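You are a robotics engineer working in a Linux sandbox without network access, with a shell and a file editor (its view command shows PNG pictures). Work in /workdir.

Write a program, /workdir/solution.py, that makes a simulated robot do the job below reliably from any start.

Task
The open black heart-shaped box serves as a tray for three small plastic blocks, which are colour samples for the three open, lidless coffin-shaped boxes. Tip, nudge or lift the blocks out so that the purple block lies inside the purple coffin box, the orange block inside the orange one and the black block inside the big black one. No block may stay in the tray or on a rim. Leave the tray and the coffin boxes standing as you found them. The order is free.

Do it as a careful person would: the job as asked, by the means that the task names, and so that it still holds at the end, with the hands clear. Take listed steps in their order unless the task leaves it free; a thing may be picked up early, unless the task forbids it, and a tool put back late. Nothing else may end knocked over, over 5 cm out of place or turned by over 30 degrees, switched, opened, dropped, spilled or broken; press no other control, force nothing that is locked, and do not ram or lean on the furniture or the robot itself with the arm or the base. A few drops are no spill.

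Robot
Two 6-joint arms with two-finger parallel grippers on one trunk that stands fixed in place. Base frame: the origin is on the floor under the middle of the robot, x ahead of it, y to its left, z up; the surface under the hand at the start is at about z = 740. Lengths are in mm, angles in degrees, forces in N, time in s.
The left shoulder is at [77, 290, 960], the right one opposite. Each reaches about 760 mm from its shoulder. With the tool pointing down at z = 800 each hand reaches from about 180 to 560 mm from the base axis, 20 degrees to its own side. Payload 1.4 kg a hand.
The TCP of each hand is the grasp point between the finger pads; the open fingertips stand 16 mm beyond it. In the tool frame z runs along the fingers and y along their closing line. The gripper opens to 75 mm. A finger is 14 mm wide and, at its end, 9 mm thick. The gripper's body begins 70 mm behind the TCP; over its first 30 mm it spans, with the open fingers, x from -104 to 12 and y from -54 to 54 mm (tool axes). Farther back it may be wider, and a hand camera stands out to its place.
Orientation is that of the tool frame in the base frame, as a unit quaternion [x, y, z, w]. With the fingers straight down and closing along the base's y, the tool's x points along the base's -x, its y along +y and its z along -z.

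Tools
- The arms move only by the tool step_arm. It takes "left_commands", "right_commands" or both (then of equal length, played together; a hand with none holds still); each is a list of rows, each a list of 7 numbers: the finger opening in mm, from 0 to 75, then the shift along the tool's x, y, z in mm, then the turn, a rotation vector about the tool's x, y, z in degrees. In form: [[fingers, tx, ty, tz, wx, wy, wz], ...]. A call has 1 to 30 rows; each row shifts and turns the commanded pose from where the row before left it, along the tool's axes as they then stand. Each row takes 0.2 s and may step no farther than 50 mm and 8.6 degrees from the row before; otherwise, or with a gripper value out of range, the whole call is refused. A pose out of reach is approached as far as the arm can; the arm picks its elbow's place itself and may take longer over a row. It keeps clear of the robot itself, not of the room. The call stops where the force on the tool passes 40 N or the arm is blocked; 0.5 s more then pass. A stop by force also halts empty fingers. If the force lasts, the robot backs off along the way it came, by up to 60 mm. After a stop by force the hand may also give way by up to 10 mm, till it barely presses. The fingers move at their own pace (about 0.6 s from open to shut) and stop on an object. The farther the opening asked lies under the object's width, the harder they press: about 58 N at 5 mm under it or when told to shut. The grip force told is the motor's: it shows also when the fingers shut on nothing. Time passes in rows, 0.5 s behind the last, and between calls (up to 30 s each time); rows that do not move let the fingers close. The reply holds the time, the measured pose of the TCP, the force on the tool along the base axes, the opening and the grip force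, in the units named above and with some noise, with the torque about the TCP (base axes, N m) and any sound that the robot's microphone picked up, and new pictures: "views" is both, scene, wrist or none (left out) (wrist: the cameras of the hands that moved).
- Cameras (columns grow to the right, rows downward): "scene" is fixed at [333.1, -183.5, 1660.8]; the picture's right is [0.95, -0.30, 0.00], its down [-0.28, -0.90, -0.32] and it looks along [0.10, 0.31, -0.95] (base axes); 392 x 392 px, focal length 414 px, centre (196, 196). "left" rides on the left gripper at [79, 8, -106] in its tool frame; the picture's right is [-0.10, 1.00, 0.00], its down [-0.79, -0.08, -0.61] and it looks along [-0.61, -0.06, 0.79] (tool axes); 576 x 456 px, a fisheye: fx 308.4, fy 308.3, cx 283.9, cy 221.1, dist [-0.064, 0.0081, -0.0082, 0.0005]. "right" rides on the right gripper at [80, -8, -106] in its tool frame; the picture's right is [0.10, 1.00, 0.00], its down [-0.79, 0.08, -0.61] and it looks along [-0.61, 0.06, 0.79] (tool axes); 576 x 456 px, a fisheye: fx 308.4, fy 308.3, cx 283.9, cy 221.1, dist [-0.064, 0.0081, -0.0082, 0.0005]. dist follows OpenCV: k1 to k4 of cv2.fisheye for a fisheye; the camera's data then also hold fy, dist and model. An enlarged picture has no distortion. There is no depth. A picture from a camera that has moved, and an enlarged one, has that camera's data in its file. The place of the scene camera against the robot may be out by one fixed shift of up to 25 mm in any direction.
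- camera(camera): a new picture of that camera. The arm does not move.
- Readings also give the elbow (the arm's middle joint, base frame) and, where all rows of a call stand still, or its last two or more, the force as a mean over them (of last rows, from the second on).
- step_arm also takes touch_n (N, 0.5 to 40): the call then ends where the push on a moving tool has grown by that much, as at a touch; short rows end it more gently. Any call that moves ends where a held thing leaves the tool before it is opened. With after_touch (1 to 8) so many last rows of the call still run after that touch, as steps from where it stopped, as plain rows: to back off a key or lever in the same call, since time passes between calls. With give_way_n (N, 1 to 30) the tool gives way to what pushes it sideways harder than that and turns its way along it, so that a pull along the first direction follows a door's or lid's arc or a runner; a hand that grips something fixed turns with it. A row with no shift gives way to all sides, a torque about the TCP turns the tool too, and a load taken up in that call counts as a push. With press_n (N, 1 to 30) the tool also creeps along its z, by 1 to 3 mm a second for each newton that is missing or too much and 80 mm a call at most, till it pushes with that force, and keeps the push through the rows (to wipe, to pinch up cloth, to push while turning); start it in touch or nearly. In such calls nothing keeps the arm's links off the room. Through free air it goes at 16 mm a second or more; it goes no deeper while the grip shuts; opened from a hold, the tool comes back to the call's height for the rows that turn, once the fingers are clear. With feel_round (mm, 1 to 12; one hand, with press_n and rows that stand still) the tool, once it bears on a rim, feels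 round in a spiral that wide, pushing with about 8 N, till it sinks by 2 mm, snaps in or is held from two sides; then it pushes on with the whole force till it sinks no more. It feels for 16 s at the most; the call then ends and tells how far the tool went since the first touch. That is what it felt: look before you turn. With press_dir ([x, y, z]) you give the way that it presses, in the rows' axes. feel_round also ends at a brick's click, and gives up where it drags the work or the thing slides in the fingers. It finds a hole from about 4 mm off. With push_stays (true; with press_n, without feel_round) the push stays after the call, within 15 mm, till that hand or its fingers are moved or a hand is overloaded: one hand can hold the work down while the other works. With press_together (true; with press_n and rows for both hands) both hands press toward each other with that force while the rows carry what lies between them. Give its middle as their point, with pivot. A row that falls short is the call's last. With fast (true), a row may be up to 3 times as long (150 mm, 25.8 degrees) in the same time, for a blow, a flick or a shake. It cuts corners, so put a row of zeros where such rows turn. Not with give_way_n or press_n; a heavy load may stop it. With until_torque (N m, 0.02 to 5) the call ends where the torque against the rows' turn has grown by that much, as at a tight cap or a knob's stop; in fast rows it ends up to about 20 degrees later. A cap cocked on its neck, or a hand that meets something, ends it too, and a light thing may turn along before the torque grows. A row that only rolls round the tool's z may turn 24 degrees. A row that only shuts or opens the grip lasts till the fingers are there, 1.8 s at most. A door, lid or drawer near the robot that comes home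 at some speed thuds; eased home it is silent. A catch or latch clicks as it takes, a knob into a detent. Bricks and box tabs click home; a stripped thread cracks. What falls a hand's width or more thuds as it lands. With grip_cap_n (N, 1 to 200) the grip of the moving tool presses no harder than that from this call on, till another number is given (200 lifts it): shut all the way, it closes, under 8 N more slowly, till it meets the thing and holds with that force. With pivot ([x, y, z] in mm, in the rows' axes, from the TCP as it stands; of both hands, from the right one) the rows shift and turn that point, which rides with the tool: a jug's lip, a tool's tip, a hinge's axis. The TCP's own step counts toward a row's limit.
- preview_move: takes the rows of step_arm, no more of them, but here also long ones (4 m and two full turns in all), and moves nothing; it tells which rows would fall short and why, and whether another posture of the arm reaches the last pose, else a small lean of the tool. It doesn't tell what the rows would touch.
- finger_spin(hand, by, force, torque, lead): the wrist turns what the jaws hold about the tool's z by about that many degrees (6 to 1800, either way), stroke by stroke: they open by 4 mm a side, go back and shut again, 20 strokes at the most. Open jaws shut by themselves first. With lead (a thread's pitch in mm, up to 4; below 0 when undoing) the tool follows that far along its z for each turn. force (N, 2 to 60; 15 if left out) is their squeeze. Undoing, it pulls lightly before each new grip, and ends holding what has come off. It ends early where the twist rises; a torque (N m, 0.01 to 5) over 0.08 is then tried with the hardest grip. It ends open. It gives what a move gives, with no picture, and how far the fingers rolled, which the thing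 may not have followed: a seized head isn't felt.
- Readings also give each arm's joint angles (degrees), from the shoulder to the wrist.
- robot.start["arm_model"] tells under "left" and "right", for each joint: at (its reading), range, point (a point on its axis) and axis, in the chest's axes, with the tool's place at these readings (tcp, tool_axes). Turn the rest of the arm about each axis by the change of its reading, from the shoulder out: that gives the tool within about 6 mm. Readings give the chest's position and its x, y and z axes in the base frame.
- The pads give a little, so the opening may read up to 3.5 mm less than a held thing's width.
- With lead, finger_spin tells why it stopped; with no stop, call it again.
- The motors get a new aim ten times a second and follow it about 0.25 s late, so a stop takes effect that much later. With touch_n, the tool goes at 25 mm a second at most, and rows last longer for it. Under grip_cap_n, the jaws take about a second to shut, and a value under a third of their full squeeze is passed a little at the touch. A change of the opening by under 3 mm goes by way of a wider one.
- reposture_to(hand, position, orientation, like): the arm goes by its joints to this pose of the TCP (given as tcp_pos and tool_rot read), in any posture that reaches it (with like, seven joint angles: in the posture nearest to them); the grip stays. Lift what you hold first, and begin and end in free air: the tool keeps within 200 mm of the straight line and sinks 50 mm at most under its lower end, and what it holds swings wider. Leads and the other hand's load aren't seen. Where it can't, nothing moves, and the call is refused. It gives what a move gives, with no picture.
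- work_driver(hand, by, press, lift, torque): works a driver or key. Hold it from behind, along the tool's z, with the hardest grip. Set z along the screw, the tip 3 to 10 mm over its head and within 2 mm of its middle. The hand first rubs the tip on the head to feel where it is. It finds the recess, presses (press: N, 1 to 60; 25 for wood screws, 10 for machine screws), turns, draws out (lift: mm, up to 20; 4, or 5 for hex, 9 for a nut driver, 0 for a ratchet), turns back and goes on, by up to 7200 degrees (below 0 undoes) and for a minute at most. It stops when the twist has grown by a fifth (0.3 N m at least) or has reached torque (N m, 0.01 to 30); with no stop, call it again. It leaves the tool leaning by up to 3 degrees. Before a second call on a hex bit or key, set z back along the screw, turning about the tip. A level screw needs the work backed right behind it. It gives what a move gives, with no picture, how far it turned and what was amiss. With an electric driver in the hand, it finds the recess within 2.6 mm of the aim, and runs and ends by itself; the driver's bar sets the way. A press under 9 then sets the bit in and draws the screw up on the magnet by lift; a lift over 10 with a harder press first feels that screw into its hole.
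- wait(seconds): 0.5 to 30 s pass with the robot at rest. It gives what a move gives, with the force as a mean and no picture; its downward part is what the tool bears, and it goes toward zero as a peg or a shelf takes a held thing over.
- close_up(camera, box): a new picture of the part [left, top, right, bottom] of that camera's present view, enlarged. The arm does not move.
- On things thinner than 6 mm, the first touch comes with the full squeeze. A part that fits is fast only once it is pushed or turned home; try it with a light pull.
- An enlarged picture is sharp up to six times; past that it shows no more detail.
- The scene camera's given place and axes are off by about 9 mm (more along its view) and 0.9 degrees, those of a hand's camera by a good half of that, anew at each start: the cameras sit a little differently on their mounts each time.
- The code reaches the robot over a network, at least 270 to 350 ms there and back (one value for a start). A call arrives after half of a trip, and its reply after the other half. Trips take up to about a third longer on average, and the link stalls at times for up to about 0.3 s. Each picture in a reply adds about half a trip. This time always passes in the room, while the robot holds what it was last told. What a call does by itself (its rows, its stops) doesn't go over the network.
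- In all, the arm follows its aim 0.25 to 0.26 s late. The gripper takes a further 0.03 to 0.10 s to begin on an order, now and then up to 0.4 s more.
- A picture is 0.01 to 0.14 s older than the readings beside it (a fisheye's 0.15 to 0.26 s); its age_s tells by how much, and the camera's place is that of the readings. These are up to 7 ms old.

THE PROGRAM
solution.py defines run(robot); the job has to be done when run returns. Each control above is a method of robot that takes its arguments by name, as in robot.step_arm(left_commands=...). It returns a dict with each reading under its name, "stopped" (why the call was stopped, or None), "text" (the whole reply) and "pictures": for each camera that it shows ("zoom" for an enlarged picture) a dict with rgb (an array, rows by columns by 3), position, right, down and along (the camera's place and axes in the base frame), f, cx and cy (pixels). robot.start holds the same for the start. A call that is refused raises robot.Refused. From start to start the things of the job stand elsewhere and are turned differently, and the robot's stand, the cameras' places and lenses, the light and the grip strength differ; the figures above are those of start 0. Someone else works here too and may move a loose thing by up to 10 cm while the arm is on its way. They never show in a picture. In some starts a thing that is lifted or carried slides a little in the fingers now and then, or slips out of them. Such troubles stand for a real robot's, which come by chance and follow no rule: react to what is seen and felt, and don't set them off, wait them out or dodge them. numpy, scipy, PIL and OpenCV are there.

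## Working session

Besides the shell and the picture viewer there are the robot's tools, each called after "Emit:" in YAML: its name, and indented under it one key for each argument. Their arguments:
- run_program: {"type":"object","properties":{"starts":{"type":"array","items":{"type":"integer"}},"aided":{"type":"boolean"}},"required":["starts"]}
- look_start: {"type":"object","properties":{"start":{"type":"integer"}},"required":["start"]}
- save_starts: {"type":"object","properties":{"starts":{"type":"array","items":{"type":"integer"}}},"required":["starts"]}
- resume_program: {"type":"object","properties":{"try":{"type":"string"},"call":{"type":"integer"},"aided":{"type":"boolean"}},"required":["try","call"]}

Start 0 reads:
clock: 0.0
left_tcp_pos: [304.5, 134.3, 969.8]
left_tool_rot: [0.001, 1.0, -0.004, 0.0]
left_force: [-0.9, -0.8, -0.9]
left_ft_torque: [-0.03, -0.03, 0.01]
left_gripper_width: 74.9
left_grasp_force: 0.0
left_joint angles: [29.7, 13.1, 0.0, 92.3, 74.4, 89.5, 29.5]
left_elbow: [129.4, 261.5, 1216.1]
right_tcp_pos: [254.2, -101.3, 1016.7]
right_tool_rot: [-0.002, 1.0, 0.0, 0.003]
right_force: [-0.1, -0.8, -0.7]
right_ft_torque: [-0.03, -0.03, 0.0]
right_gripper_width: 75.0
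right_grasp_force: 0.0
right_joint angles: [40.0, 8.6, 0.0, 86.9, 84.3, 90.3, 39.8]
right_elbow: [104.5, -263.0, 1220.1]
chest position: [-0.0, -0.1, 960.0]
chest axes: [[1.0, 0.0, 0.0], [0.0, 1.0, 0.0], [0.0, 0.0, 1.0]]
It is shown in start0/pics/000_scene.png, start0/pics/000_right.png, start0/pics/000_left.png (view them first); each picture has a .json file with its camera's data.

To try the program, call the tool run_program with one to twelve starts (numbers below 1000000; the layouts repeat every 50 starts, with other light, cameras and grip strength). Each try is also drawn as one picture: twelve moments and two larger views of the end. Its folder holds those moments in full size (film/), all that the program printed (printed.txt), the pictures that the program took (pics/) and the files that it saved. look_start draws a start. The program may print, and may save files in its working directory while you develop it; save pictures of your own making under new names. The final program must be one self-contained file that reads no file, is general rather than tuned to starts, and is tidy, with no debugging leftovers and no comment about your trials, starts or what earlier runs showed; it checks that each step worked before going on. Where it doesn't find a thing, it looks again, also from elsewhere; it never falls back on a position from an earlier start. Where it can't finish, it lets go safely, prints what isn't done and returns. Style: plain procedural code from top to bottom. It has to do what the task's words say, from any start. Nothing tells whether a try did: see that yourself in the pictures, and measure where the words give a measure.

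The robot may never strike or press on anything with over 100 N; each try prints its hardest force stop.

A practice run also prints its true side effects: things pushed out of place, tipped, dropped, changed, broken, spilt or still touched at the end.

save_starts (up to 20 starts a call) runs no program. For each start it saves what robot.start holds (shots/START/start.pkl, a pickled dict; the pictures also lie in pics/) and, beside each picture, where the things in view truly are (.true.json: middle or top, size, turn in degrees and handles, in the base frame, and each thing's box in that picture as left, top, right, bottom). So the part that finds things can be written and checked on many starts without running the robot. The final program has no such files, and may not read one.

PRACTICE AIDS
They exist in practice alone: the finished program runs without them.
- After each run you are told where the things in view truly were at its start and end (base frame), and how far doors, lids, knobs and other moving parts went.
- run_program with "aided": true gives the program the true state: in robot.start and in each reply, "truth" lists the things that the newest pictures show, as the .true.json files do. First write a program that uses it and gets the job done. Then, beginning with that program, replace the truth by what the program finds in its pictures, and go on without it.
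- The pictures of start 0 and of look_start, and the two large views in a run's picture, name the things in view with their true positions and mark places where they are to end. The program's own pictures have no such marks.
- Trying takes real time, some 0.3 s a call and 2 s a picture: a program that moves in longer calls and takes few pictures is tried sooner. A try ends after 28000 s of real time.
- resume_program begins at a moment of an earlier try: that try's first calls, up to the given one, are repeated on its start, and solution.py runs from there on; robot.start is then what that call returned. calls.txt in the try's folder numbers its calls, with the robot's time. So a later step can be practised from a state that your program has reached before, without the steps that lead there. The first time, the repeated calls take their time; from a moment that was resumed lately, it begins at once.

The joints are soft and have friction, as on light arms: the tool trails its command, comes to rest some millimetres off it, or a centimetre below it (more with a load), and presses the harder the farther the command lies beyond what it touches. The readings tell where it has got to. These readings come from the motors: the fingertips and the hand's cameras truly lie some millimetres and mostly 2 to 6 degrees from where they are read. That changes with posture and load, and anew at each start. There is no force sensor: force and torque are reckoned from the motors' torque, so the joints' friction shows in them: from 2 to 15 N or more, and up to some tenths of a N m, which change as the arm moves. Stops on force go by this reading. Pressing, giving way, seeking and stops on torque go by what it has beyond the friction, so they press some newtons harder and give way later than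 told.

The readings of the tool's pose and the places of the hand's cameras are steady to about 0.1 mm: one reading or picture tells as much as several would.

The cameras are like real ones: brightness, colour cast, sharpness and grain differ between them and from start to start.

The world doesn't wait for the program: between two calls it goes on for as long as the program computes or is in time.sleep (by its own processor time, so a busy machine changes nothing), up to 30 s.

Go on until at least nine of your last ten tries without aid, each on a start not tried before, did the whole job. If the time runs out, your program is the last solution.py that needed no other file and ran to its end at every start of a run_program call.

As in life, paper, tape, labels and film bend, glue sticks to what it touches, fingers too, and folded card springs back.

```bash
cd /workdir; ls -laR . | head -50; cat start0/pics/*.json; nproc; free -g; python3 -c "import cv2, scipy, numpy; print(cv2.__version__, scipy.__version__, numpy.__version__)"; pip list 2>/dev/null
```

```text
.:
total 16
drwxr-xr-x  4 agent agent 4096 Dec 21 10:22 .
drwxr-xr-x 22 root  root  4096 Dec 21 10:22 ..
drwxr-xr-x  2 agent agent 4096 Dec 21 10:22 pics
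drwxr-xr-x  3 agent agent 4096 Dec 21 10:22 start0

./pics:
total 8
drwxr-xr-x 2 agent agent 4096 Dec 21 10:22 .
drwxr-xr-x 4 agent agent 4096 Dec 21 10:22 ..

./start0:
total 12
drwxr-xr-x 3 agent agent 4096 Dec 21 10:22 .
drwxr-xr-x 4 agent agent 4096 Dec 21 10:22 ..
drwxr-xr-x 2 agent agent 4096 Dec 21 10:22 pics

./start0/pics:
total 1000
drwxr-xr-x 2 agent agent   4096 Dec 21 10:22 .
drwxr-xr-x 3 agent agent   4096 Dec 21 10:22 ..
-rw-r--r-- 1 agent agent    272 Jan  1  1970 000_left.json
-rw-r--r-- 1 agent agent 351517 Jan  1  1970 000_left.png
-rw-r--r-- 1 agent agent    273 Jan  1  1970 000_right.json
-rw-r--r-- 1 agent agent 373335 Jan  1  1970 000_right.png
-rw-r--r-- 1 agent agent    197 Jan  1  1970 000_scene.json
-rw-r--r-- 1 agent agent 270382 Jan  1  1970 000_scene.png
{"position": [225.0, 143.4, 1076.3], "right": [0.0984, 0.9951, -0.0093], "down": [0.7861, -0.072, 0.614], "along": [0.6102, -0.0677, -0.7893], "f": 308.4, "cx": 283.9, "cy": 221.1, "fy": 308.3, "dist": [-0.064, 0.0081, -0.0082, 0.0005], "model": "fisheye", "age_s": 0.225}{"position": [173.8, -109.1, 1121.4], "right": [-0.1027, 0.9947, -0.0022], "down": [0.7818, 0.0821, 0.6181], "along": [0.615, 0.0618, -0.7861], "f": 308.4, "cx": 283.9, "cy": 221.1, "fy": 308.3, "dist": [-0.064, 0.0081, -0.0082, 0.0005], "model": "fisheye", "age_s": 0.188}{"position": [333.1, -183.5, 1660.8], "right": [0.9539, -0.3001, 0.0], "down": [-0.2842, -0.9035, -0.3209], "along": [0.0963, 0.3061, -0.9471], "f": 414.3, "cx": 196.0, "cy": 196.0, "age_s": 0.047}2
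               total        used        free      shared  buff/cache   available
Mem:               3           0           3           0           0           3
Swap:              0           0           0
4.12.0 1.16.1 2.3.5
```

View /workdir/start0/pics/000_scene.png

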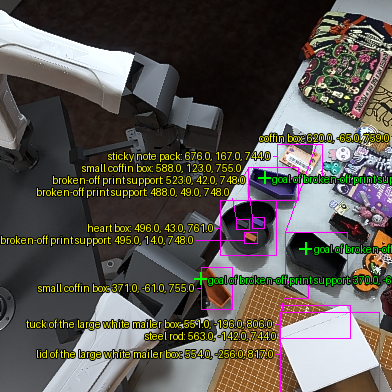

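View /workdir/start0/pics/000_right.png

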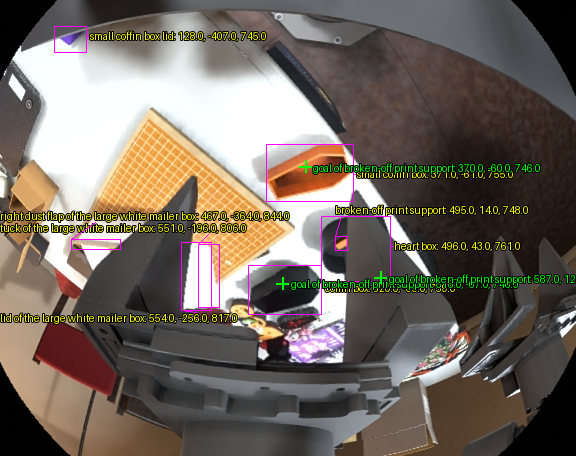

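View /workdir/start0/pics/000_left.png

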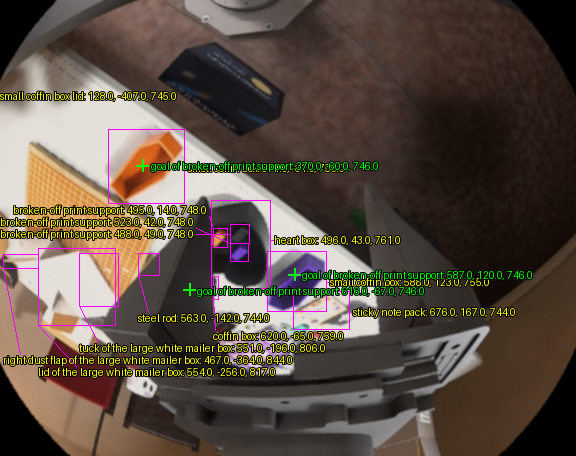

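Emit:
save_starts:
  starts: [0,1,2,3,4,5,6,7,8,9,10,11,12,13,14,15,16,17,18,19]

```text
shots/0: start.pkl, pics/000_scene.true.json, pics/000_right.true.json, pics/000_left.true.json
shots/1: start.pkl, pics/000_scene.true.json, pics/000_right.true.json, pics/000_left.true.json
shots/2: start.pkl, pics/000_scene.true.json, pics/000_right.true.json, pics/000_left.true.json
shots/3: start.pkl, pics/000_scene.true.json, pics/000_right.true.json, pics/000_left.true.json
shots/4: start.pkl, pics/000_scene.true.json, pics/000_right.true.json, pics/000_left.true.json
shots/5: start.pkl, pics/000_scene.true.json, pics/000_right.true.json, pics/000_left.true.json
shots/6: start.pkl, pics/000_scene.true.json, pics/000_right.true.json, pics/000_left.true.json
shots/7: start.pkl, pics/000_scene.true.json, pics/000_right.true.json, pics/000_left.true.json
shots/8: start.pkl, pics/000_scene.true.json, pics/000_right.true.json, pics/000_left.true.json
shots/9: start.pkl, pics/000_scene.true.json, pics/000_right.true.json, pics/000_left.true.json
shots/10: start.pkl, pics/000_scene.true.json, pics/000_right.true.json, pics/000_left.true.json
shots/11: start.pkl, pics/000_scene.true.json, pics/000_right.true.json, pics/000_left.true.json
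shots/12: start.pkl, pics/000_scene.true.json, pics/000_right.true.json, pics/000_left.true.json
shots/13: start.pkl, pics/000_scene.true.json, pics/000_right.true.json, pics/000_left.true.json
shots/14: start.pkl, pics/000_scene.true.json, pics/000_right.true.json, pics/000_left.true.json
shots/15: start.pkl, pics/000_scene.true.json, pics/000_right.true.json, pics/000_left.true.json
shots/16: start.pkl, pics/000_scene.true.json, pics/000_right.true.json, pics/000_left.true.json
shots/17: start.pkl, pics/000_scene.true.json, pics/000_right.true.json, pics/000_left.true.json
shots/18: start.pkl, pics/000_scene.true.json, pics/000_right.true.json, pics/000_left.true.json
shots/19: start.pkl, pics/000_scene.true.json, pics/000_right.true.json, pics/000_left.true.json
```

```bash
cd /workdir; ls -R shots/0; cat shots/0/pics/000_scene.true.json; python3 -c "
import pickle
d=pickle.load(open('shots/0/start.pkl','rb'))
for k,v in d.items():
    if k=='pictures':
        for c,p in v.items(): print(c,{a:(b if a!='rgb' else b.shape) for a,b in p.items()})
    else: print(k,repr(v))
"
```

```text
shots/0:
pics
start.pkl

shots/0/pics:
000_left.json
000_left.png
000_left.true.json
000_right.json
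000_right.png
000_right.true.json
000_scene.json
000_scene.png
000_scene.true.json
{"time_s": 0.0, "things": [{"name": "broken-off print support", "centre": [488.0, 49.0, 748.0], "size": [26.0, 13.0, 10.0], "yaw": -45.0, "tilt": 0, "foot_top_z": [743.0, 753.0], "box": [236, 219, 249, 229]}, {"name": "coffin box", "centre": [620.0, -65.0, 759.0], "size": [75.0, 128.0, 38.0], "yaw": 49.0, "tilt": 0, "foot_top_z": [740.0, 778.0], "box": [285, 232, 347, 282]}, {"name": "broken-off print support", "centre": [523.0, 42.0, 748.0], "size": [26.0, 13.0, 10.0], "yaw": -45.0, "tilt": 0, "foot_top_z": [743.0, 753.0], "box": [252, 217, 264, 228]}, {"name": "small coffin box", "centre": [588.0, 123.0, 755.0], "size": [54.0, 113.0, 31.0], "yaw": -135.0, "tilt": 0, "foot_top_z": [740.0, 771.0], "box": [248, 167, 298, 200]}, {"name": "broken-off print support", "centre": [495.0, 14.0, 748.0], "size": [26.0, 13.0, 10.0], "yaw": -45.0, "tilt": 0, "foot_top_z": [743.0, 753.0], "box": [244, 232, 257, 243]}, {"name": "small coffin box", "centre": [371.0, -61.0, 755.0], "size": [54.0, 111.0, 31.0], "yaw": 31.0, "tilt": 0, "foot_top_z": [740.0, 771.0], "box": [201, 267, 232, 309]}, {"name": "heart box", "centre": [496.0, 43.0, 761.0], "size": [125.0, 118.0, 42.0], "yaw": -135.0, "tilt": 0, "foot_top_z": [740.0, 782.0], "box": [220, 200, 276, 255]}, {"name": "tuck of the large white mailer box", "centre": [551.0, -196.0, 806.0], "handles": [[550.0, -187.0, 804.0]], "moves": "turns", "axis": [-1.0, -0.05, 0.0], "pivot": [551.0, -205.0, 807.0], "now": 86.0, "shut_open": [0.0, 90.0], "box": [279, 305, 350, 338]}, {"name": "right dust flap of the large white mailer box", "centre": [467.0, -364.0, 844.0], "handles": [[454.0, -366.0, 862.0]], "moves": "turns", "axis": [0.05, -1.0, 0.0], "pivot": [480.0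, -365.0, 827.0], "now": 125.0, "shut_open": [0.0, 200.0]}, {"name": "lid of the large white mailer box", "centre": [554.0, -256.0, 817.0], "handles": [[551.0, -204.0, 806.0]], "moves": "turns", "axis": [-1.0, -0.05, 0.0], "pivot": [556.0, -307.0, 830.0], "now": 192.4, "shut_open": [0.0, 205.0], "box": [280, 312, 379, 392]}, {"name": "steel rod", "centre": [563.0, -142.0, 744.0], "size": [20.0, 99.0, 8.0], "yaw": -135.0, "tilt": 0, "foot_top_z": [740.0, 748.0], "box": [283, 281, 308, 298]}, {"name": "small coffin box lid", "centre": [128.0, -407.0, 745.0], "size": [54.0, 113.0, 11.0], "yaw": -135.0, "tilt": 0, "foot_top_z": [740.0, 751.0]}, {"name": "sticky note pack", "centre": [676.0, 167.0, 744.0], "size": [69.0, 84.0, 8.0], "yaw": -135.0, "tilt": 0, "foot_top_z": [740.0, 748.0], "box": [277, 144, 322, 177]}]}stopped None
text 'clock: 0.0\nleft_tcp_pos: [304.5, 134.3, 969.8]\nleft_tool_rot: [0.001, 1.0, -0.004, 0.0]\nleft_force: [-0.9, -0.8, -0.9]\nleft_ft_torque: [-0.03, -0.03, 0.01]\nleft_gripper_width: 74.9\nleft_grasp_force: 0.0\nleft_joint angles: [29.7, 13.1, 0.0, 92.3, 74.4, 89.5, 29.5]\nleft_elbow: [129.4, 261.5, 1216.1]\nright_tcp_pos: [254.2, -101.3, 1016.7]\nright_tool_rot: [-0.002, 1.0, 0.0, 0.003]\nright_force: [-0.1, -0.8, -0.7]\nright_ft_torque: [-0.03, -0.03, 0.0]\nright_gripper_width: 75.0\nright_grasp_force: 0.0\nright_joint angles: [40.0, 8.6, 0.0, 86.9, 84.3, 90.3, 39.8]\nright_elbow: [104.5, -263.0, 1220.1]\nchest position: [-0.0, -0.1, 960.0]\nchest axes: [[1.0, 0.0, 0.0], [0.0, 1.0, 0.0], [0.0, 0.0, 1.0]]'
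clock 0.0
left_tcp_pos [304.5, 134.3, 969.8]
left_tool_rot [0.001, 1.0, -0.004, 0.0]
left_force [-0.9, -0.8, -0.9]
left_ft_torque [-0.03, -0.03, 0.01]
left_gripper_width 74.9
left_grasp_force 0.0
left_joint angles [29.7, 13.1, 0.0, 92.3, 74.4, 89.5, 29.5]
left_elbow [129.4, 261.5, 1216.1]
right_tcp_pos [254.2, -101.3, 1016.7]
right_tool_rot [-0.002, 1.0, 0.0, 0.003]
right_force [-0.1, -0.8, -0.7]
right_ft_torque [-0.03, -0.03, 0.0]
right_gripper_width 75.0
right_grasp_force 0.0
right_joint angles [40.0, 8.6, 0.0, 86.9, 84.3, 90.3, 39.8]
right_elbow [104.5, -263.0, 1220.1]
chest position [-0.0, -0.1, 960.0]
chest axes [[1.0, 0.0, 0.0], [0.0, 1.0, 0.0], [0.0, 0.0, 1.0]]
scene {'position': array([ 333.1, -183.5, 1660.8]), 'right': array([ 0.9539, -0.3001,  0.    ]), 'down': array([-0.2842, -0.9035, -0.3209]), 'along': array([ 0.0963,  0.3061, -0.9471]), 'f': 414.3, 'cx': 196.0, 'cy': 196.0, 'age_s': 0.047, 'rgb': (392, 392, 3)}
right {'position': array([ 173.8, -109.1, 1121.4]), 'right': array([-0.1027,  0.9947, -0.0022]), 'down': array([0.7818, 0.0821, 0.6181]), 'along': array([ 0.615 ,  0.0618, -0.7861]), 'f': 308.4, 'cx': 283.9, 'cy': 221.1, 'fy': 308.3, 'dist': array([-0.064 ,  0.0081, -0.0082,  0.0005]), 'model': 'fisheye', 'age_s': 0.188, 'rgb': (456, 576, 3)}
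left {'position': array([ 225. ,  143.4, 1076.3]), 'right': array([ 0.0984,  0.9951, -0.0093]), 'down': array([ 0.7861, -0.072 ,  0.614 ]), 'along': array([ 0.6102, -0.0677, -0.7893]), 'f': 308.4, 'cx': 283.9, 'cy': 221.1, 'fy': 308.3, 'dist': array([-0.064 ,  0.0081, -0.0082,  0.0005]), 'model': 'fisheye', 'age_s': 0.225, 'rgb': (456, 576, 3)}
arm_model {'left': {'at': [29.66, 13.07, 0.0, 92.31, 74.39, 89.52, 29.53], 'range': [[-148.0, 173.0], [-88.0, 118.0], [0.0, 0.0], [2.0, 175.0], [-88.0, 88.0], [2.0, 178.0], [-118.0, 118.0]], 'point': [[60.0, 300.0, -40.9], [77.4, 290.1, 0.0], [77.4, 290.1, 0.0], [129.3, 260.5, 257.2], [348.4, 135.8, 250.0], [383.0, 116.1, 176.2], [348.6, 135.3, 140.7]], 'axis': [[0.0, 0.0, -1.0], [0.4949, 0.869, 0.0], [0.0, 0.0, 0.0], [0.4949, 0.869, 0.0], [0.4949, 0.869, 0.0], [0.869, -0.4949, 0.0039], [0.0007, 0.0092, 1.0]], 'slides': [False, False, False, False, False, False, False], 'tcp': [304.5, 134.2, 9.7], 'tool_axes': [[-1.0, 0.0022, 0.0007], [0.0022, 1.0, -0.0092], [-0.0007, -0.0092, -1.0]]}, 'right': {'at': [40.0, 8.64, 0.0, 86.86, 84.26, 90.26, 39.76], 'range': [[-148.0, 173.0], [-88.0, 118.0], [0.0, 0.0], [2.0, 175.0], [-88.0, 88.0], [2.0, 178.0], [-118.0, 118.0]], 'point': [[60.0, -300.0, -40.9], [75.3, -287.1, 0.0], [75.3, -287.1, 0.0], [105.7, -261.6, 261.0], [296.9, -101.2, 297.2], [327.4, -75.6, 223.4], [297.4, -101.0, 187.9]], 'axis': [[0.0, 0.0, 1.0], [-0.6428, 0.766, 0.0], [0.0, 0.0, 0.0], [-0.6428, 0.766, 0.0], [-0.6428, 0.766, 0.0], [-0.766, -0.6428, -0.0041], [0.006, -0.0008, -1.0]], 'slides': [False, False, False, False, False, False, False], 'tcp': [254.2, -101.3, 56.7], 'tool_axes': [[-1.0, -0.0042, -0.006], [-0.0042, 1.0, -0.0008], [0.006, -0.0008, -1.0]]}}
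```

```bash
cd /workdir; cat > tab.py <<'E'
import json,glob,pickle,sys
for s in sorted(int(x.split('/')[1]) for x in glob.glob('shots/*')):
    T={}
    for c in ['scene','left','right']:
        for t in json.load(open(f'shots/{s}/pics/000_{c}.true.json'))['things']:
            T[(t['name'],tuple(t['centre']))]=t
    d=pickle.load(open(f'shots/{s}/start.pkl','rb'))
    print('---',s,d['left_tcp_pos'],d['right_tcp_pos'],d['chest position'],d['pictures']['scene']['position'])
    for t in T.values():
        if t['name'] in('broken-off print support','coffin box','small coffin box','heart box'):
            print('   ',t['name'],t['centre'],t['size'],t['yaw'],t['foot_top_z'])
E
python3 tab.py
python3 -c "
import pickle,numpy as np,cv2
ims=[pickle.load(open(f'shots/{s}/start.pkl','rb'))['pictures']['scene']['rgb'] for s in range(20)]
m=np.vstack([np.hstack(ims[i*5:i*5+5]) for i in range(4)])
cv2.imwrite('m.png',m[...,::-1])
"
```

```text
--- 0 [304.5, 134.3, 969.8] [254.2, -101.3, 1016.7] [-0.0, -0.1, 960.0] [ 333.1 -183.5 1660.8]
    broken-off print support [488.0, 49.0, 748.0] [26.0, 13.0, 10.0] -45.0 [743.0, 753.0]
    coffin box [620.0, -65.0, 759.0] [75.0, 128.0, 38.0] 49.0 [740.0, 778.0]
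    broken-off print support [523.0, 42.0, 748.0] [26.0, 13.0, 10.0] -45.0 [743.0, 753.0]
    small coffin box [588.0, 123.0, 755.0] [54.0, 113.0, 31.0] -135.0 [740.0, 771.0]
    broken-off print support [495.0, 14.0, 748.0] [26.0, 13.0, 10.0] -45.0 [743.0, 753.0]
    small coffin box [371.0, -61.0, 755.0] [54.0, 111.0, 31.0] 31.0 [740.0, 771.0]
    heart box [496.0, 43.0, 761.0] [125.0, 118.0, 42.0] -135.0 [740.0, 782.0]
--- 1 [255.1, 93.7, 1018.9] [315.1, -108.6, 970.5] [-0.1, -0.0, 960.0] [ 518.4  212.8 1612.5]
    broken-off print support [453.0, 14.0, 748.0] [26.0, 13.0, 10.0] -45.0 [743.0, 753.0]
    coffin box [554.0, -89.0, 759.0] [75.0, 128.0, 38.0] -45.0 [740.0, 778.0]
    broken-off print support [488.0, 7.0, 748.0] [26.0, 13.0, 10.0] -45.0 [743.0, 753.0]
    small coffin box [553.0, 88.0, 755.0] [54.0, 113.0, 31.0] -135.0 [740.0, 771.0]
    broken-off print support [460.0, -21.0, 748.0] [26.0, 13.0, 10.0] -45.0 [743.0, 753.0]
    small coffin box [329.0, -82.0, 755.0] [54.0, 111.0, 31.0] 113.0 [740.0, 771.0]
    heart box [461.0, 8.0, 761.0] [125.0, 118.0, 42.0] -135.0 [740.0, 782.0]
--- 2 [255.2, 96.9, 1013.1] [313.9, -113.5, 970.1] [-0.0, 0.1, 960.1] [ 535.2   68.2 1636.5]
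    broken-off print support [453.0, 14.0, 748.0] [26.0, 13.0, 10.0] -45.0 [743.0, 753.0]
    coffin box [554.0, -89.0, 759.0] [75.0, 128.0, 38.0] -45.0 [740.0, 778.0]
    broken-off print support [488.0, 7.0, 748.0] [26.0, 13.0, 10.0] -45.0 [743.0, 753.0]
    small coffin box [563.0, 69.0, 755.0] [54.0, 113.0, 31.0] 41.0 [740.0, 771.0]
    broken-off print support [460.0, -21.0, 748.0] [26.0, 13.0, 10.0] -45.0 [743.0, 753.0]
    small coffin box [348.0, -79.0, 755.0] [54.0, 111.0, 31.0] 51.0 [740.0, 771.0]
    heart box [461.0, 8.0, 761.0] [125.0, 118.0, 42.0] -135.0 [740.0, 782.0]
--- 3 [307.5, 130.7, 970.6] [312.2, -118.9, 969.4] [0.0, 0.0, 960.0] [ 653.1   78.5 1610.2]
    broken-off print support [488.0, 50.0, 748.0] [26.0, 13.0, 10.0] -45.0 [743.0, 753.0]
    coffin box [589.0, -53.0, 759.0] [75.0, 128.0, 38.0] -45.0 [740.0, 778.0]
    broken-off print support [523.0, 43.0, 748.0] [26.0, 13.0, 10.0] -45.0 [743.0, 753.0]
    small coffin box [613.0, 109.0, 755.0] [54.0, 113.0, 31.0] 42.0 [740.0, 771.0]
    broken-off print support [495.0, 14.0, 748.0] [26.0, 13.0, 10.0] -45.0 [743.0, 753.0]
    small coffin box [396.0, -68.0, 755.0] [54.0, 111.0, 31.0] 138.0 [740.0, 771.0]
    heart box [496.0, 43.0, 761.0] [125.0, 118.0, 42.0] -135.0 [740.0, 782.0]
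--- 4 [305.6, 131.7, 970.1] [302.3, -136.7, 1016.5] [-0.1, -0.1, 960.1] [ 433.2  168.  1642.5]
    broken-off print support [488.0, 49.0, 748.0] [26.0, 13.0, 10.0] -45.0 [743.0, 753.0]
    coffin box [589.0, -54.0, 759.0] [75.0, 128.0, 38.0] -45.0 [740.0, 778.0]
    broken-off print support [523.0, 42.0, 748.0] [26.0, 13.0, 10.0] -45.0 [743.0, 753.0]
    small coffin box [632.0, 59.0, 755.0] [54.0, 113.0, 31.0] -129.0 [740.0, 771.0]
    broken-off print support [495.0, 14.0, 748.0] [26.0, 13.0, 10.0] -45.0 [743.0, 753.0]
    small coffin box [367.0, -56.0, 755.0] [54.0, 111.0, 31.0] 100.0 [740.0, 771.0]
    heart box [496.0, 43.0, 761.0] [125.0, 118.0, 42.0] -135.0 [740.0, 782.0]
--- 5 [302.4, 138.8, 969.9] [321.4, -92.0, 969.7] [-0.1, -0.0, 960.1] [ 625.8  -99.2 1629.3]
    broken-off print support [488.0, 50.0, 748.0] [26.0, 13.0, 10.0] -45.0 [743.0, 753.0]
    coffin box [589.0, -53.0, 759.0] [75.0, 128.0, 38.0] -45.0 [740.0, 778.0]
    broken-off print support [523.0, 43.0, 748.0] [26.0, 13.0, 10.0] -45.0 [743.0, 753.0]
    small coffin box [619.0, 97.0, 755.0] [54.0, 113.0, 31.0] -135.0 [740.0, 771.0]
    broken-off print support [495.0, 14.0, 748.0] [26.0, 13.0, 10.0] -45.0 [743.0, 753.0]
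    small coffin box [371.0, -59.0, 755.0] [54.0, 111.0, 31.0] -86.0 [740.0, 771.0]
    heart box [496.0, 43.0, 761.0] [125.0, 118.0, 42.0] -135.0 [740.0, 782.0]
--- 6 [301.2, 140.0, 992.7] [308.8, -123.3, 969.8] [-0.0, -0.0, 960.0] [ 560.2  186.4 1655. ]
    broken-off print support [523.0, 85.0, 748.0] [26.0, 13.0, 10.0] -45.0 [743.0, 753.0]
    coffin box [625.0, -18.0, 759.0] [75.0, 128.0, 38.0] -45.0 [740.0, 778.0]
    broken-off print support [559.0, 78.0, 748.0] [26.0, 13.0, 10.0] -45.0 [743.0, 753.0]
    small coffin box [635.0, 165.0, 755.0] [54.0, 113.0, 31.0] -131.0 [740.0, 771.0]
    broken-off print support [530.0, 50.0, 748.0] [26.0, 13.0, 10.0] -45.0 [743.0, 753.0]
    small coffin box [371.0, -71.0, 755.0] [54.0, 111.0, 31.0] 172.0 [740.0, 771.0]
    heart box [531.0, 78.0, 761.0] [125.0, 118.0, 42.0] -135.0 [740.0, 782.0]
--- 7 [257.9, 87.7, 1025.8] [349.1, -187.2, 969.6] [-0.1, -0.0, 960.0] [ 266.7  -30.9 1650.1]
    broken-off print support [488.0, -21.0, 748.0] [26.0, 13.0, 10.0] -45.0 [743.0, 753.0]
    coffin box [589.0, -124.0, 759.0] [75.0, 128.0, 38.0] -45.0 [740.0, 778.0]
    broken-off print support [523.0, -28.0, 748.0] [26.0, 13.0, 10.0] -45.0 [743.0, 753.0]
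    small coffin box [614.0, 34.0, 755.0] [54.0, 113.0, 31.0] 56.0 [740.0, 771.0]
    broken-off print support [495.0, -57.0, 748.0] [26.0, 13.0, 10.0] -45.0 [743.0, 753.0]
    small coffin box [367.0, -131.0, 755.0] [54.0, 111.0, 31.0] 16.0 [740.0, 771.0]
    heart box [496.0, -28.0, 761.0] [125.0, 118.0, 42.0] -135.0 [740.0, 782.0]
--- 8 [308.3, 130.9, 969.4] [298.0, -149.0, 1004.7] [0.1, -0.1, 960.0] [ 728.8  118.  1582.1]
    broken-off print support [559.0, 50.0, 748.0] [26.0, 13.0, 10.0] -45.0 [743.0, 753.0]
    coffin box [660.0, -53.0, 759.0] [75.0, 128.0, 38.0] -45.0 [740.0, 778.0]
    broken-off print support [594.0, 43.0, 748.0] [26.0, 13.0, 10.0] -45.0 [743.0, 753.0]
    small coffin box [674.0, 108.0, 755.0] [54.0, 113.0, 31.0] -147.0 [740.0, 771.0]
    broken-off print support [566.0, 14.0, 748.0] [26.0, 13.0, 10.0] -45.0 [743.0, 753.0]
    small coffin box [471.0, -39.0, 755.0] [54.0, 111.0, 31.0] 41.0 [740.0, 771.0]
    heart box [567.0, 43.0, 761.0] [125.0, 118.0, 42.0] -135.0 [740.0, 782.0]
--- 9 [298.4, 146.7, 1019.9] [258.8, -88.9, 1001.6] [0.1, -0.1, 960.0] [ 618.6  -89.7 1624.6]
    broken-off print support [523.0, 85.0, 748.0] [26.0, 13.0, 10.0] -45.0 [743.0, 753.0]
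    coffin box [625.0, -18.0, 759.0] [75.0, 128.0, 38.0] -45.0 [740.0, 778.0]
    broken-off print support [559.0, 78.0, 748.0] [26.0, 13.0, 10.0] -45.0 [743.0, 753.0]
    small coffin box [631.0, 140.0, 755.0] [54.0, 113.0, 31.0] 33.0 [740.0, 771.0]
    broken-off print support [530.0, 49.0, 748.0] [26.0, 13.0, 10.0] -45.0 [743.0, 753.0]
    small coffin box [416.0, -57.0, 755.0] [54.0, 111.0, 31.0] 131.0 [740.0, 771.0]
    heart box [531.0, 78.0, 761.0] [125.0, 118.0, 42.0] -135.0 [740.0, 782.0]
--- 10 [312.2, 118.7, 966.0] [300.2, -143.9, 969.1] [-0.0, -0.1, 960.1] [ 291.2  -25.7 1669.5]
    broken-off print support [453.0, 14.0, 748.0] [26.0, 13.0, 10.0] -45.0 [743.0, 753.0]
    coffin box [568.0, -97.0, 759.0] [75.0, 128.0, 38.0] -131.0 [740.0, 778.0]
    broken-off print support [488.0, 7.0, 748.0] [26.0, 13.0, 10.0] -45.0 [743.0, 753.0]
    small coffin box [548.0, 99.0, 755.0] [54.0, 113.0, 31.0] -137.0 [740.0, 771.0]
    broken-off print support [460.0, -21.0, 748.0] [26.0, 13.0, 10.0] -45.0 [743.0, 753.0]
    small coffin box [343.0, -81.0, 755.0] [54.0, 111.0, 31.0] -84.0 [740.0, 771.0]
    heart box [461.0, 8.0, 761.0] [125.0, 118.0, 42.0] -135.0 [740.0, 782.0]
--- 11 [301.1, 140.2, 1014.1] [304.1, -136.7, 969.7] [-0.1, -0.0, 960.0] [ 274.4   57.1 1642.8]
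    broken-off print support [453.0, 14.0, 748.0] [26.0, 13.0, 10.0] -45.0 [743.0, 753.0]
    coffin box [554.0, -89.0, 759.0] [75.0, 128.0, 38.0] -45.0 [740.0, 778.0]
    broken-off print support [488.0, 7.0, 748.0] [26.0, 13.0, 10.0] -45.0 [743.0, 753.0]
    small coffin box [584.0, 39.0, 755.0] [54.0, 113.0, 31.0] -132.0 [740.0, 771.0]
    broken-off print support [460.0, -21.0, 748.0] [26.0, 13.0, 10.0] -45.0 [743.0, 753.0]
    small coffin box [344.0, -81.0, 755.0] [54.0, 111.0, 31.0] -164.0 [740.0, 771.0]
    heart box [461.0, 8.0, 761.0] [125.0, 118.0, 42.0] -135.0 [740.0, 782.0]
--- 12 [306.7, 129.6, 970.0] [316.9, -106.6, 969.4] [0.1, 0.1, 960.1] [ 537.   -89.7 1661. ]
    broken-off print support [523.0, 14.0, 748.0] [26.0, 13.0, 10.0] -45.0 [743.0, 753.0]
    coffin box [653.0, -71.0, 759.0] [75.0, 128.0, 38.0] -135.0 [740.0, 778.0]
    broken-off print support [559.0, 7.0, 748.0] [26.0, 13.0, 10.0] -45.0 [743.0, 753.0]
    small coffin box [642.0, 85.0, 755.0] [54.0, 113.0, 31.0] 45.0 [740.0, 771.0]
    broken-off print support [530.0, -21.0, 748.0] [26.0, 13.0, 10.0] -45.0 [743.0, 753.0]
    small coffin box [414.0, -64.0, 755.0] [54.0, 111.0, 31.0] 134.0 [740.0, 771.0]
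    heart box [531.0, 8.0, 761.0] [125.0, 118.0, 42.0] -135.0 [740.0, 782.0]
--- 13 [301.6, 138.5, 969.8] [309.8, -121.0, 970.0] [0.0, 0.1, 959.9] [ 493.7   81.5 1657.9]
    broken-off print support [523.0, 14.0, 748.0] [26.0, 13.0, 10.0] -45.0 [743.0, 753.0]
    coffin box [625.0, -89.0, 759.0] [75.0, 128.0, 38.0] -45.0 [740.0, 778.0]
    broken-off print support [559.0, 7.0, 748.0] [26.0, 13.0, 10.0] -45.0 [743.0, 753.0]
    small coffin box [629.0, 100.0, 755.0] [54.0, 113.0, 31.0] 37.0 [740.0, 771.0]
    broken-off print support [530.0, -21.0, 748.0] [26.0, 13.0, 10.0] -45.0 [743.0, 753.0]
    small coffin box [390.0, -118.0, 755.0] [54.0, 111.0, 31.0] 137.0 [740.0, 771.0]
    heart box [531.0, 8.0, 761.0] [125.0, 118.0, 42.0] -135.0 [740.0, 782.0]
--- 14 [312.0, 115.2, 970.0] [323.1, -224.6, 998.4] [0.0, -0.0, 959.9] [  -6.6  -91.9 1961.6]
    broken-off print support [488.0, -21.0, 748.0] [26.0, 13.0, 10.0] -45.0 [743.0, 753.0]
    coffin box [589.0, -124.0, 759.0] [75.0, 128.0, 38.0] -45.0 [740.0, 778.0]
    broken-off print support [523.0, -28.0, 748.0] [26.0, 13.0, 10.0] -45.0 [743.0, 753.0]
    small coffin box [615.0, 36.0, 755.0] [54.0, 113.0, 31.0] 41.0 [740.0, 771.0]
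    broken-off print support [495.0, -57.0, 748.0] [26.0, 13.0, 10.0] -45.0 [743.0, 753.0]
    small coffin box [330.0, -161.0, 755.0] [54.0, 111.0, 31.0] 81.0 [740.0, 771.0]
    heart box [496.0, -28.0, 761.0] [125.0, 118.0, 42.0] -135.0 [740.0, 782.0]
--- 15 [308.4, 131.8, 1003.9] [299.7, -145.8, 969.6] [-0.0, -0.1, 959.8] [ 667.3  -54.7 1629.6]
    broken-off print support [523.0, 14.0, 748.0] [26.0, 13.0, 10.0] -45.0 [743.0, 753.0]
    coffin box [625.0, -89.0, 759.0] [75.0, 128.0, 38.0] -45.0 [740.0, 778.0]
    broken-off print support [559.0, 7.0, 748.0] [26.0, 13.0, 10.0] -45.0 [743.0, 753.0]
    small coffin box [659.0, 41.0, 755.0] [54.0, 113.0, 31.0] 35.0 [740.0, 771.0]
    broken-off print support [530.0, -21.0, 748.0] [26.0, 13.0, 10.0] -45.0 [743.0, 753.0]
    small coffin box [379.0, -136.0, 755.0] [54.0, 111.0, 31.0] 114.0 [740.0, 771.0]
    heart box [531.0, 8.0, 761.0] [125.0, 118.0, 42.0] -135.0 [740.0, 782.0]
--- 16 [286.5, 170.0, 1031.7] [313.7, -112.7, 969.8] [-0.0, -0.1, 960.0] [ 556.7  104.1 1637.4]
    broken-off print support [488.0, 49.0, 748.0] [26.0, 13.0, 10.0] -45.0 [743.0, 753.0]
    coffin box [589.0, -54.0, 759.0] [75.0, 128.0, 38.0] -45.0 [740.0, 778.0]
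    broken-off print support [523.0, 42.0, 748.0] [26.0, 13.0, 10.0] -45.0 [743.0, 753.0]
    small coffin box [588.0, 123.0, 755.0] [54.0, 113.0, 31.0] -135.0 [740.0, 771.0]
    broken-off print support [495.0, 14.0, 748.0] [26.0, 13.0, 10.0] -45.0 [743.0, 753.0]
    small coffin box [363.0, -61.0, 755.0] [54.0, 111.0, 31.0] -8.0 [740.0, 771.0]
    heart box [496.0, 43.0, 761.0] [125.0, 118.0, 42.0] -135.0 [740.0, 782.0]
--- 17 [251.8, 102.6, 1011.7] [306.1, -130.9, 969.8] [-0.0, 0.2, 960.0] [ 637.7  -69.4 1616.9]
    broken-off print support [523.0, 14.0, 748.0] [26.0, 13.0, 10.0] -45.0 [743.0, 753.0]
    coffin box [625.0, -89.0, 759.0] [75.0, 128.0, 38.0] -45.0 [740.0, 778.0]
    broken-off print support [559.0, 7.0, 748.0] [26.0, 13.0, 10.0] -45.0 [743.0, 753.0]
    small coffin box [630.0, 79.0, 755.0] [54.0, 113.0, 31.0] 54.0 [740.0, 771.0]
    broken-off print support [530.0, -21.0, 748.0] [26.0, 13.0, 10.0] -45.0 [743.0, 753.0]
    small coffin box [411.0, -128.0, 755.0] [54.0, 111.0, 31.0] 138.0 [740.0, 771.0]
    heart box [531.0, 8.0, 761.0] [125.0, 118.0, 42.0] -135.0 [740.0, 782.0]
--- 18 [298.0, 148.0, 1016.9] [256.4, -89.6, 1011.9] [0.2, -0.1, 959.9] [ 513.8  -78.3 1687.3]
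    broken-off print support [488.0, 50.0, 748.0] [26.0, 13.0, 10.0] -45.0 [743.0, 753.0]
    coffin box [589.0, -53.0, 759.0] [75.0, 128.0, 38.0] -45.0 [740.0, 778.0]
    broken-off print support [523.0, 43.0, 748.0] [26.0, 13.0, 10.0] -45.0 [743.0, 753.0]
    small coffin box [616.0, 112.0, 755.0] [54.0, 113.0, 31.0] -130.0 [740.0, 771.0]
    broken-off print support [495.0, 14.0, 748.0] [26.0, 13.0, 10.0] -45.0 [743.0, 753.0]
    small coffin box [318.0, -114.0, 755.0] [54.0, 111.0, 31.0] 88.0 [740.0, 771.0]
    heart box [496.0, 43.0, 761.0] [125.0, 118.0, 42.0] -135.0 [740.0, 782.0]
--- 19 [293.9, 157.8, 1025.7] [259.4, -81.5, 1022.9] [-0.0, -0.0, 959.9] [ 608.8   -6.6 1652.3]
    broken-off print support [488.0, 49.0, 748.0] [26.0, 13.0, 10.0] -45.0 [743.0, 753.0]
    coffin box [589.0, -54.0, 759.0] [75.0, 128.0, 38.0] -45.0 [740.0, 778.0]
    broken-off print support [523.0, 42.0, 748.0] [26.0, 13.0, 10.0] -45.0 [743.0, 753.0]
    small coffin box [575.0, 142.0, 755.0] [54.0, 113.0, 31.0] -132.0 [740.0, 771.0]
    broken-off print support [495.0, 14.0, 748.0] [26.0, 13.0, 10.0] -45.0 [743.0, 753.0]
    small coffin box [331.0, -101.0, 755.0] [54.0, 111.0, 31.0] 15.0 [740.0, 771.0]
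    heart box [496.0, 43.0, 761.0] [125.0, 118.0, 42.0] -135.0 [740.0, 782.0]
```

View /workdir/m.png

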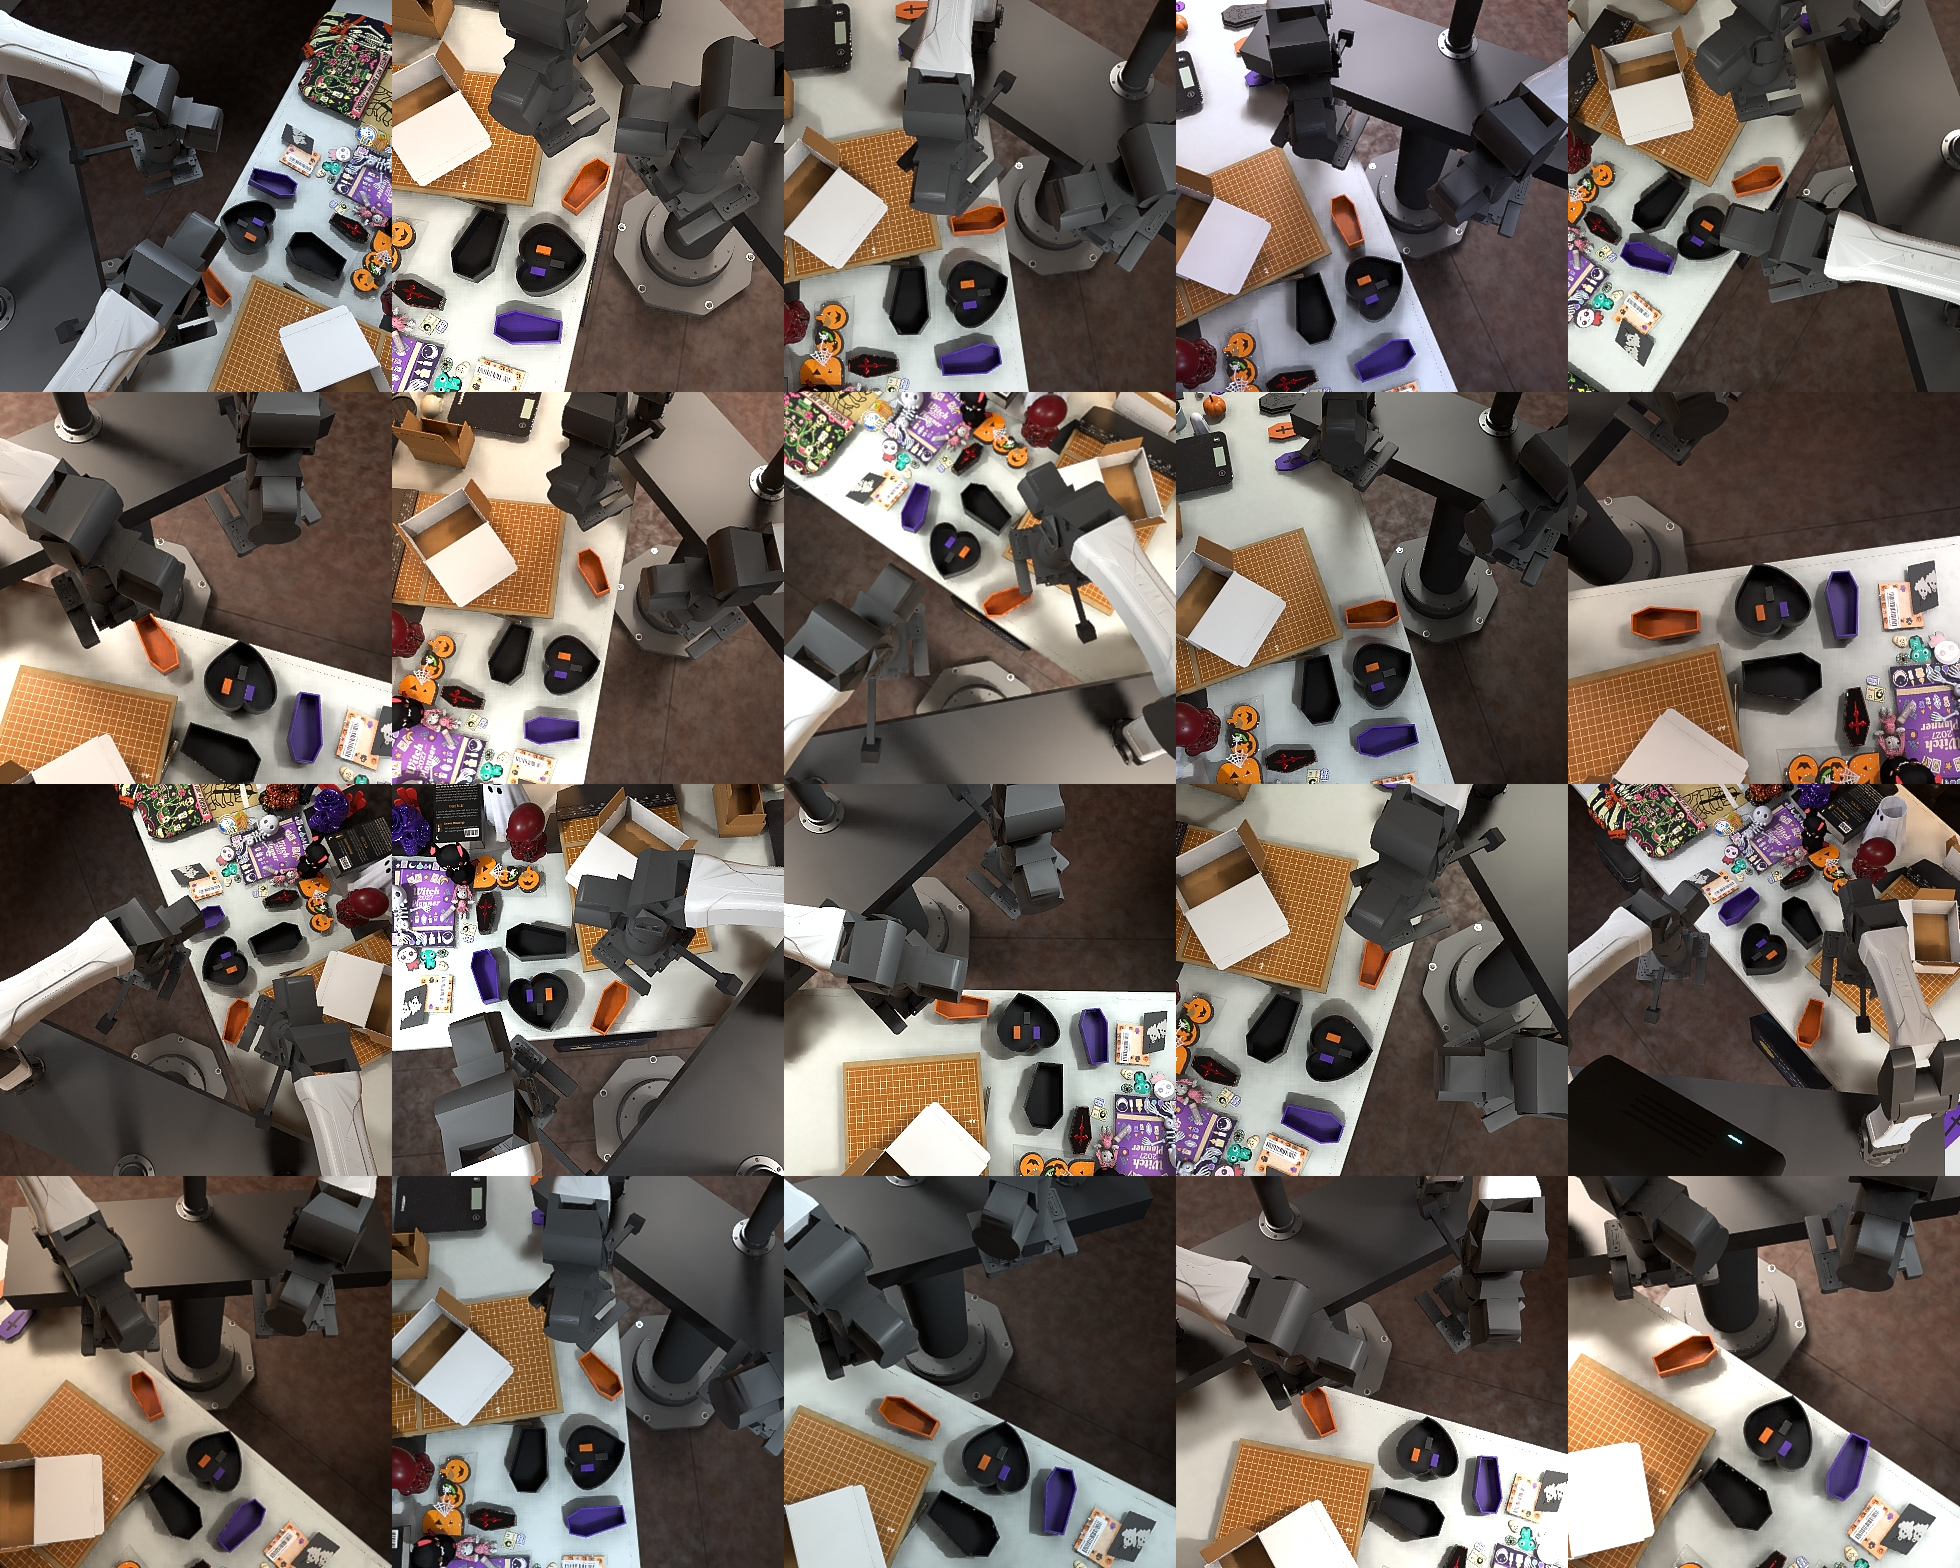

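```bash
cd /workdir; python3 -c "
import pickle,numpy as np,cv2
for c in ['left','right']:
  ims=[pickle.load(open(f'shots/{s}/start.pkl','rb'))['pictures'][c]['rgb'] for s in range(9)]
  m=np.vstack([np.hstack(ims[i*3:i*3+3]) for i in range(3)])
  cv2.imwrite(f'm_{c}.png',m[...,::-1])
"
```

```text
(no output)
```

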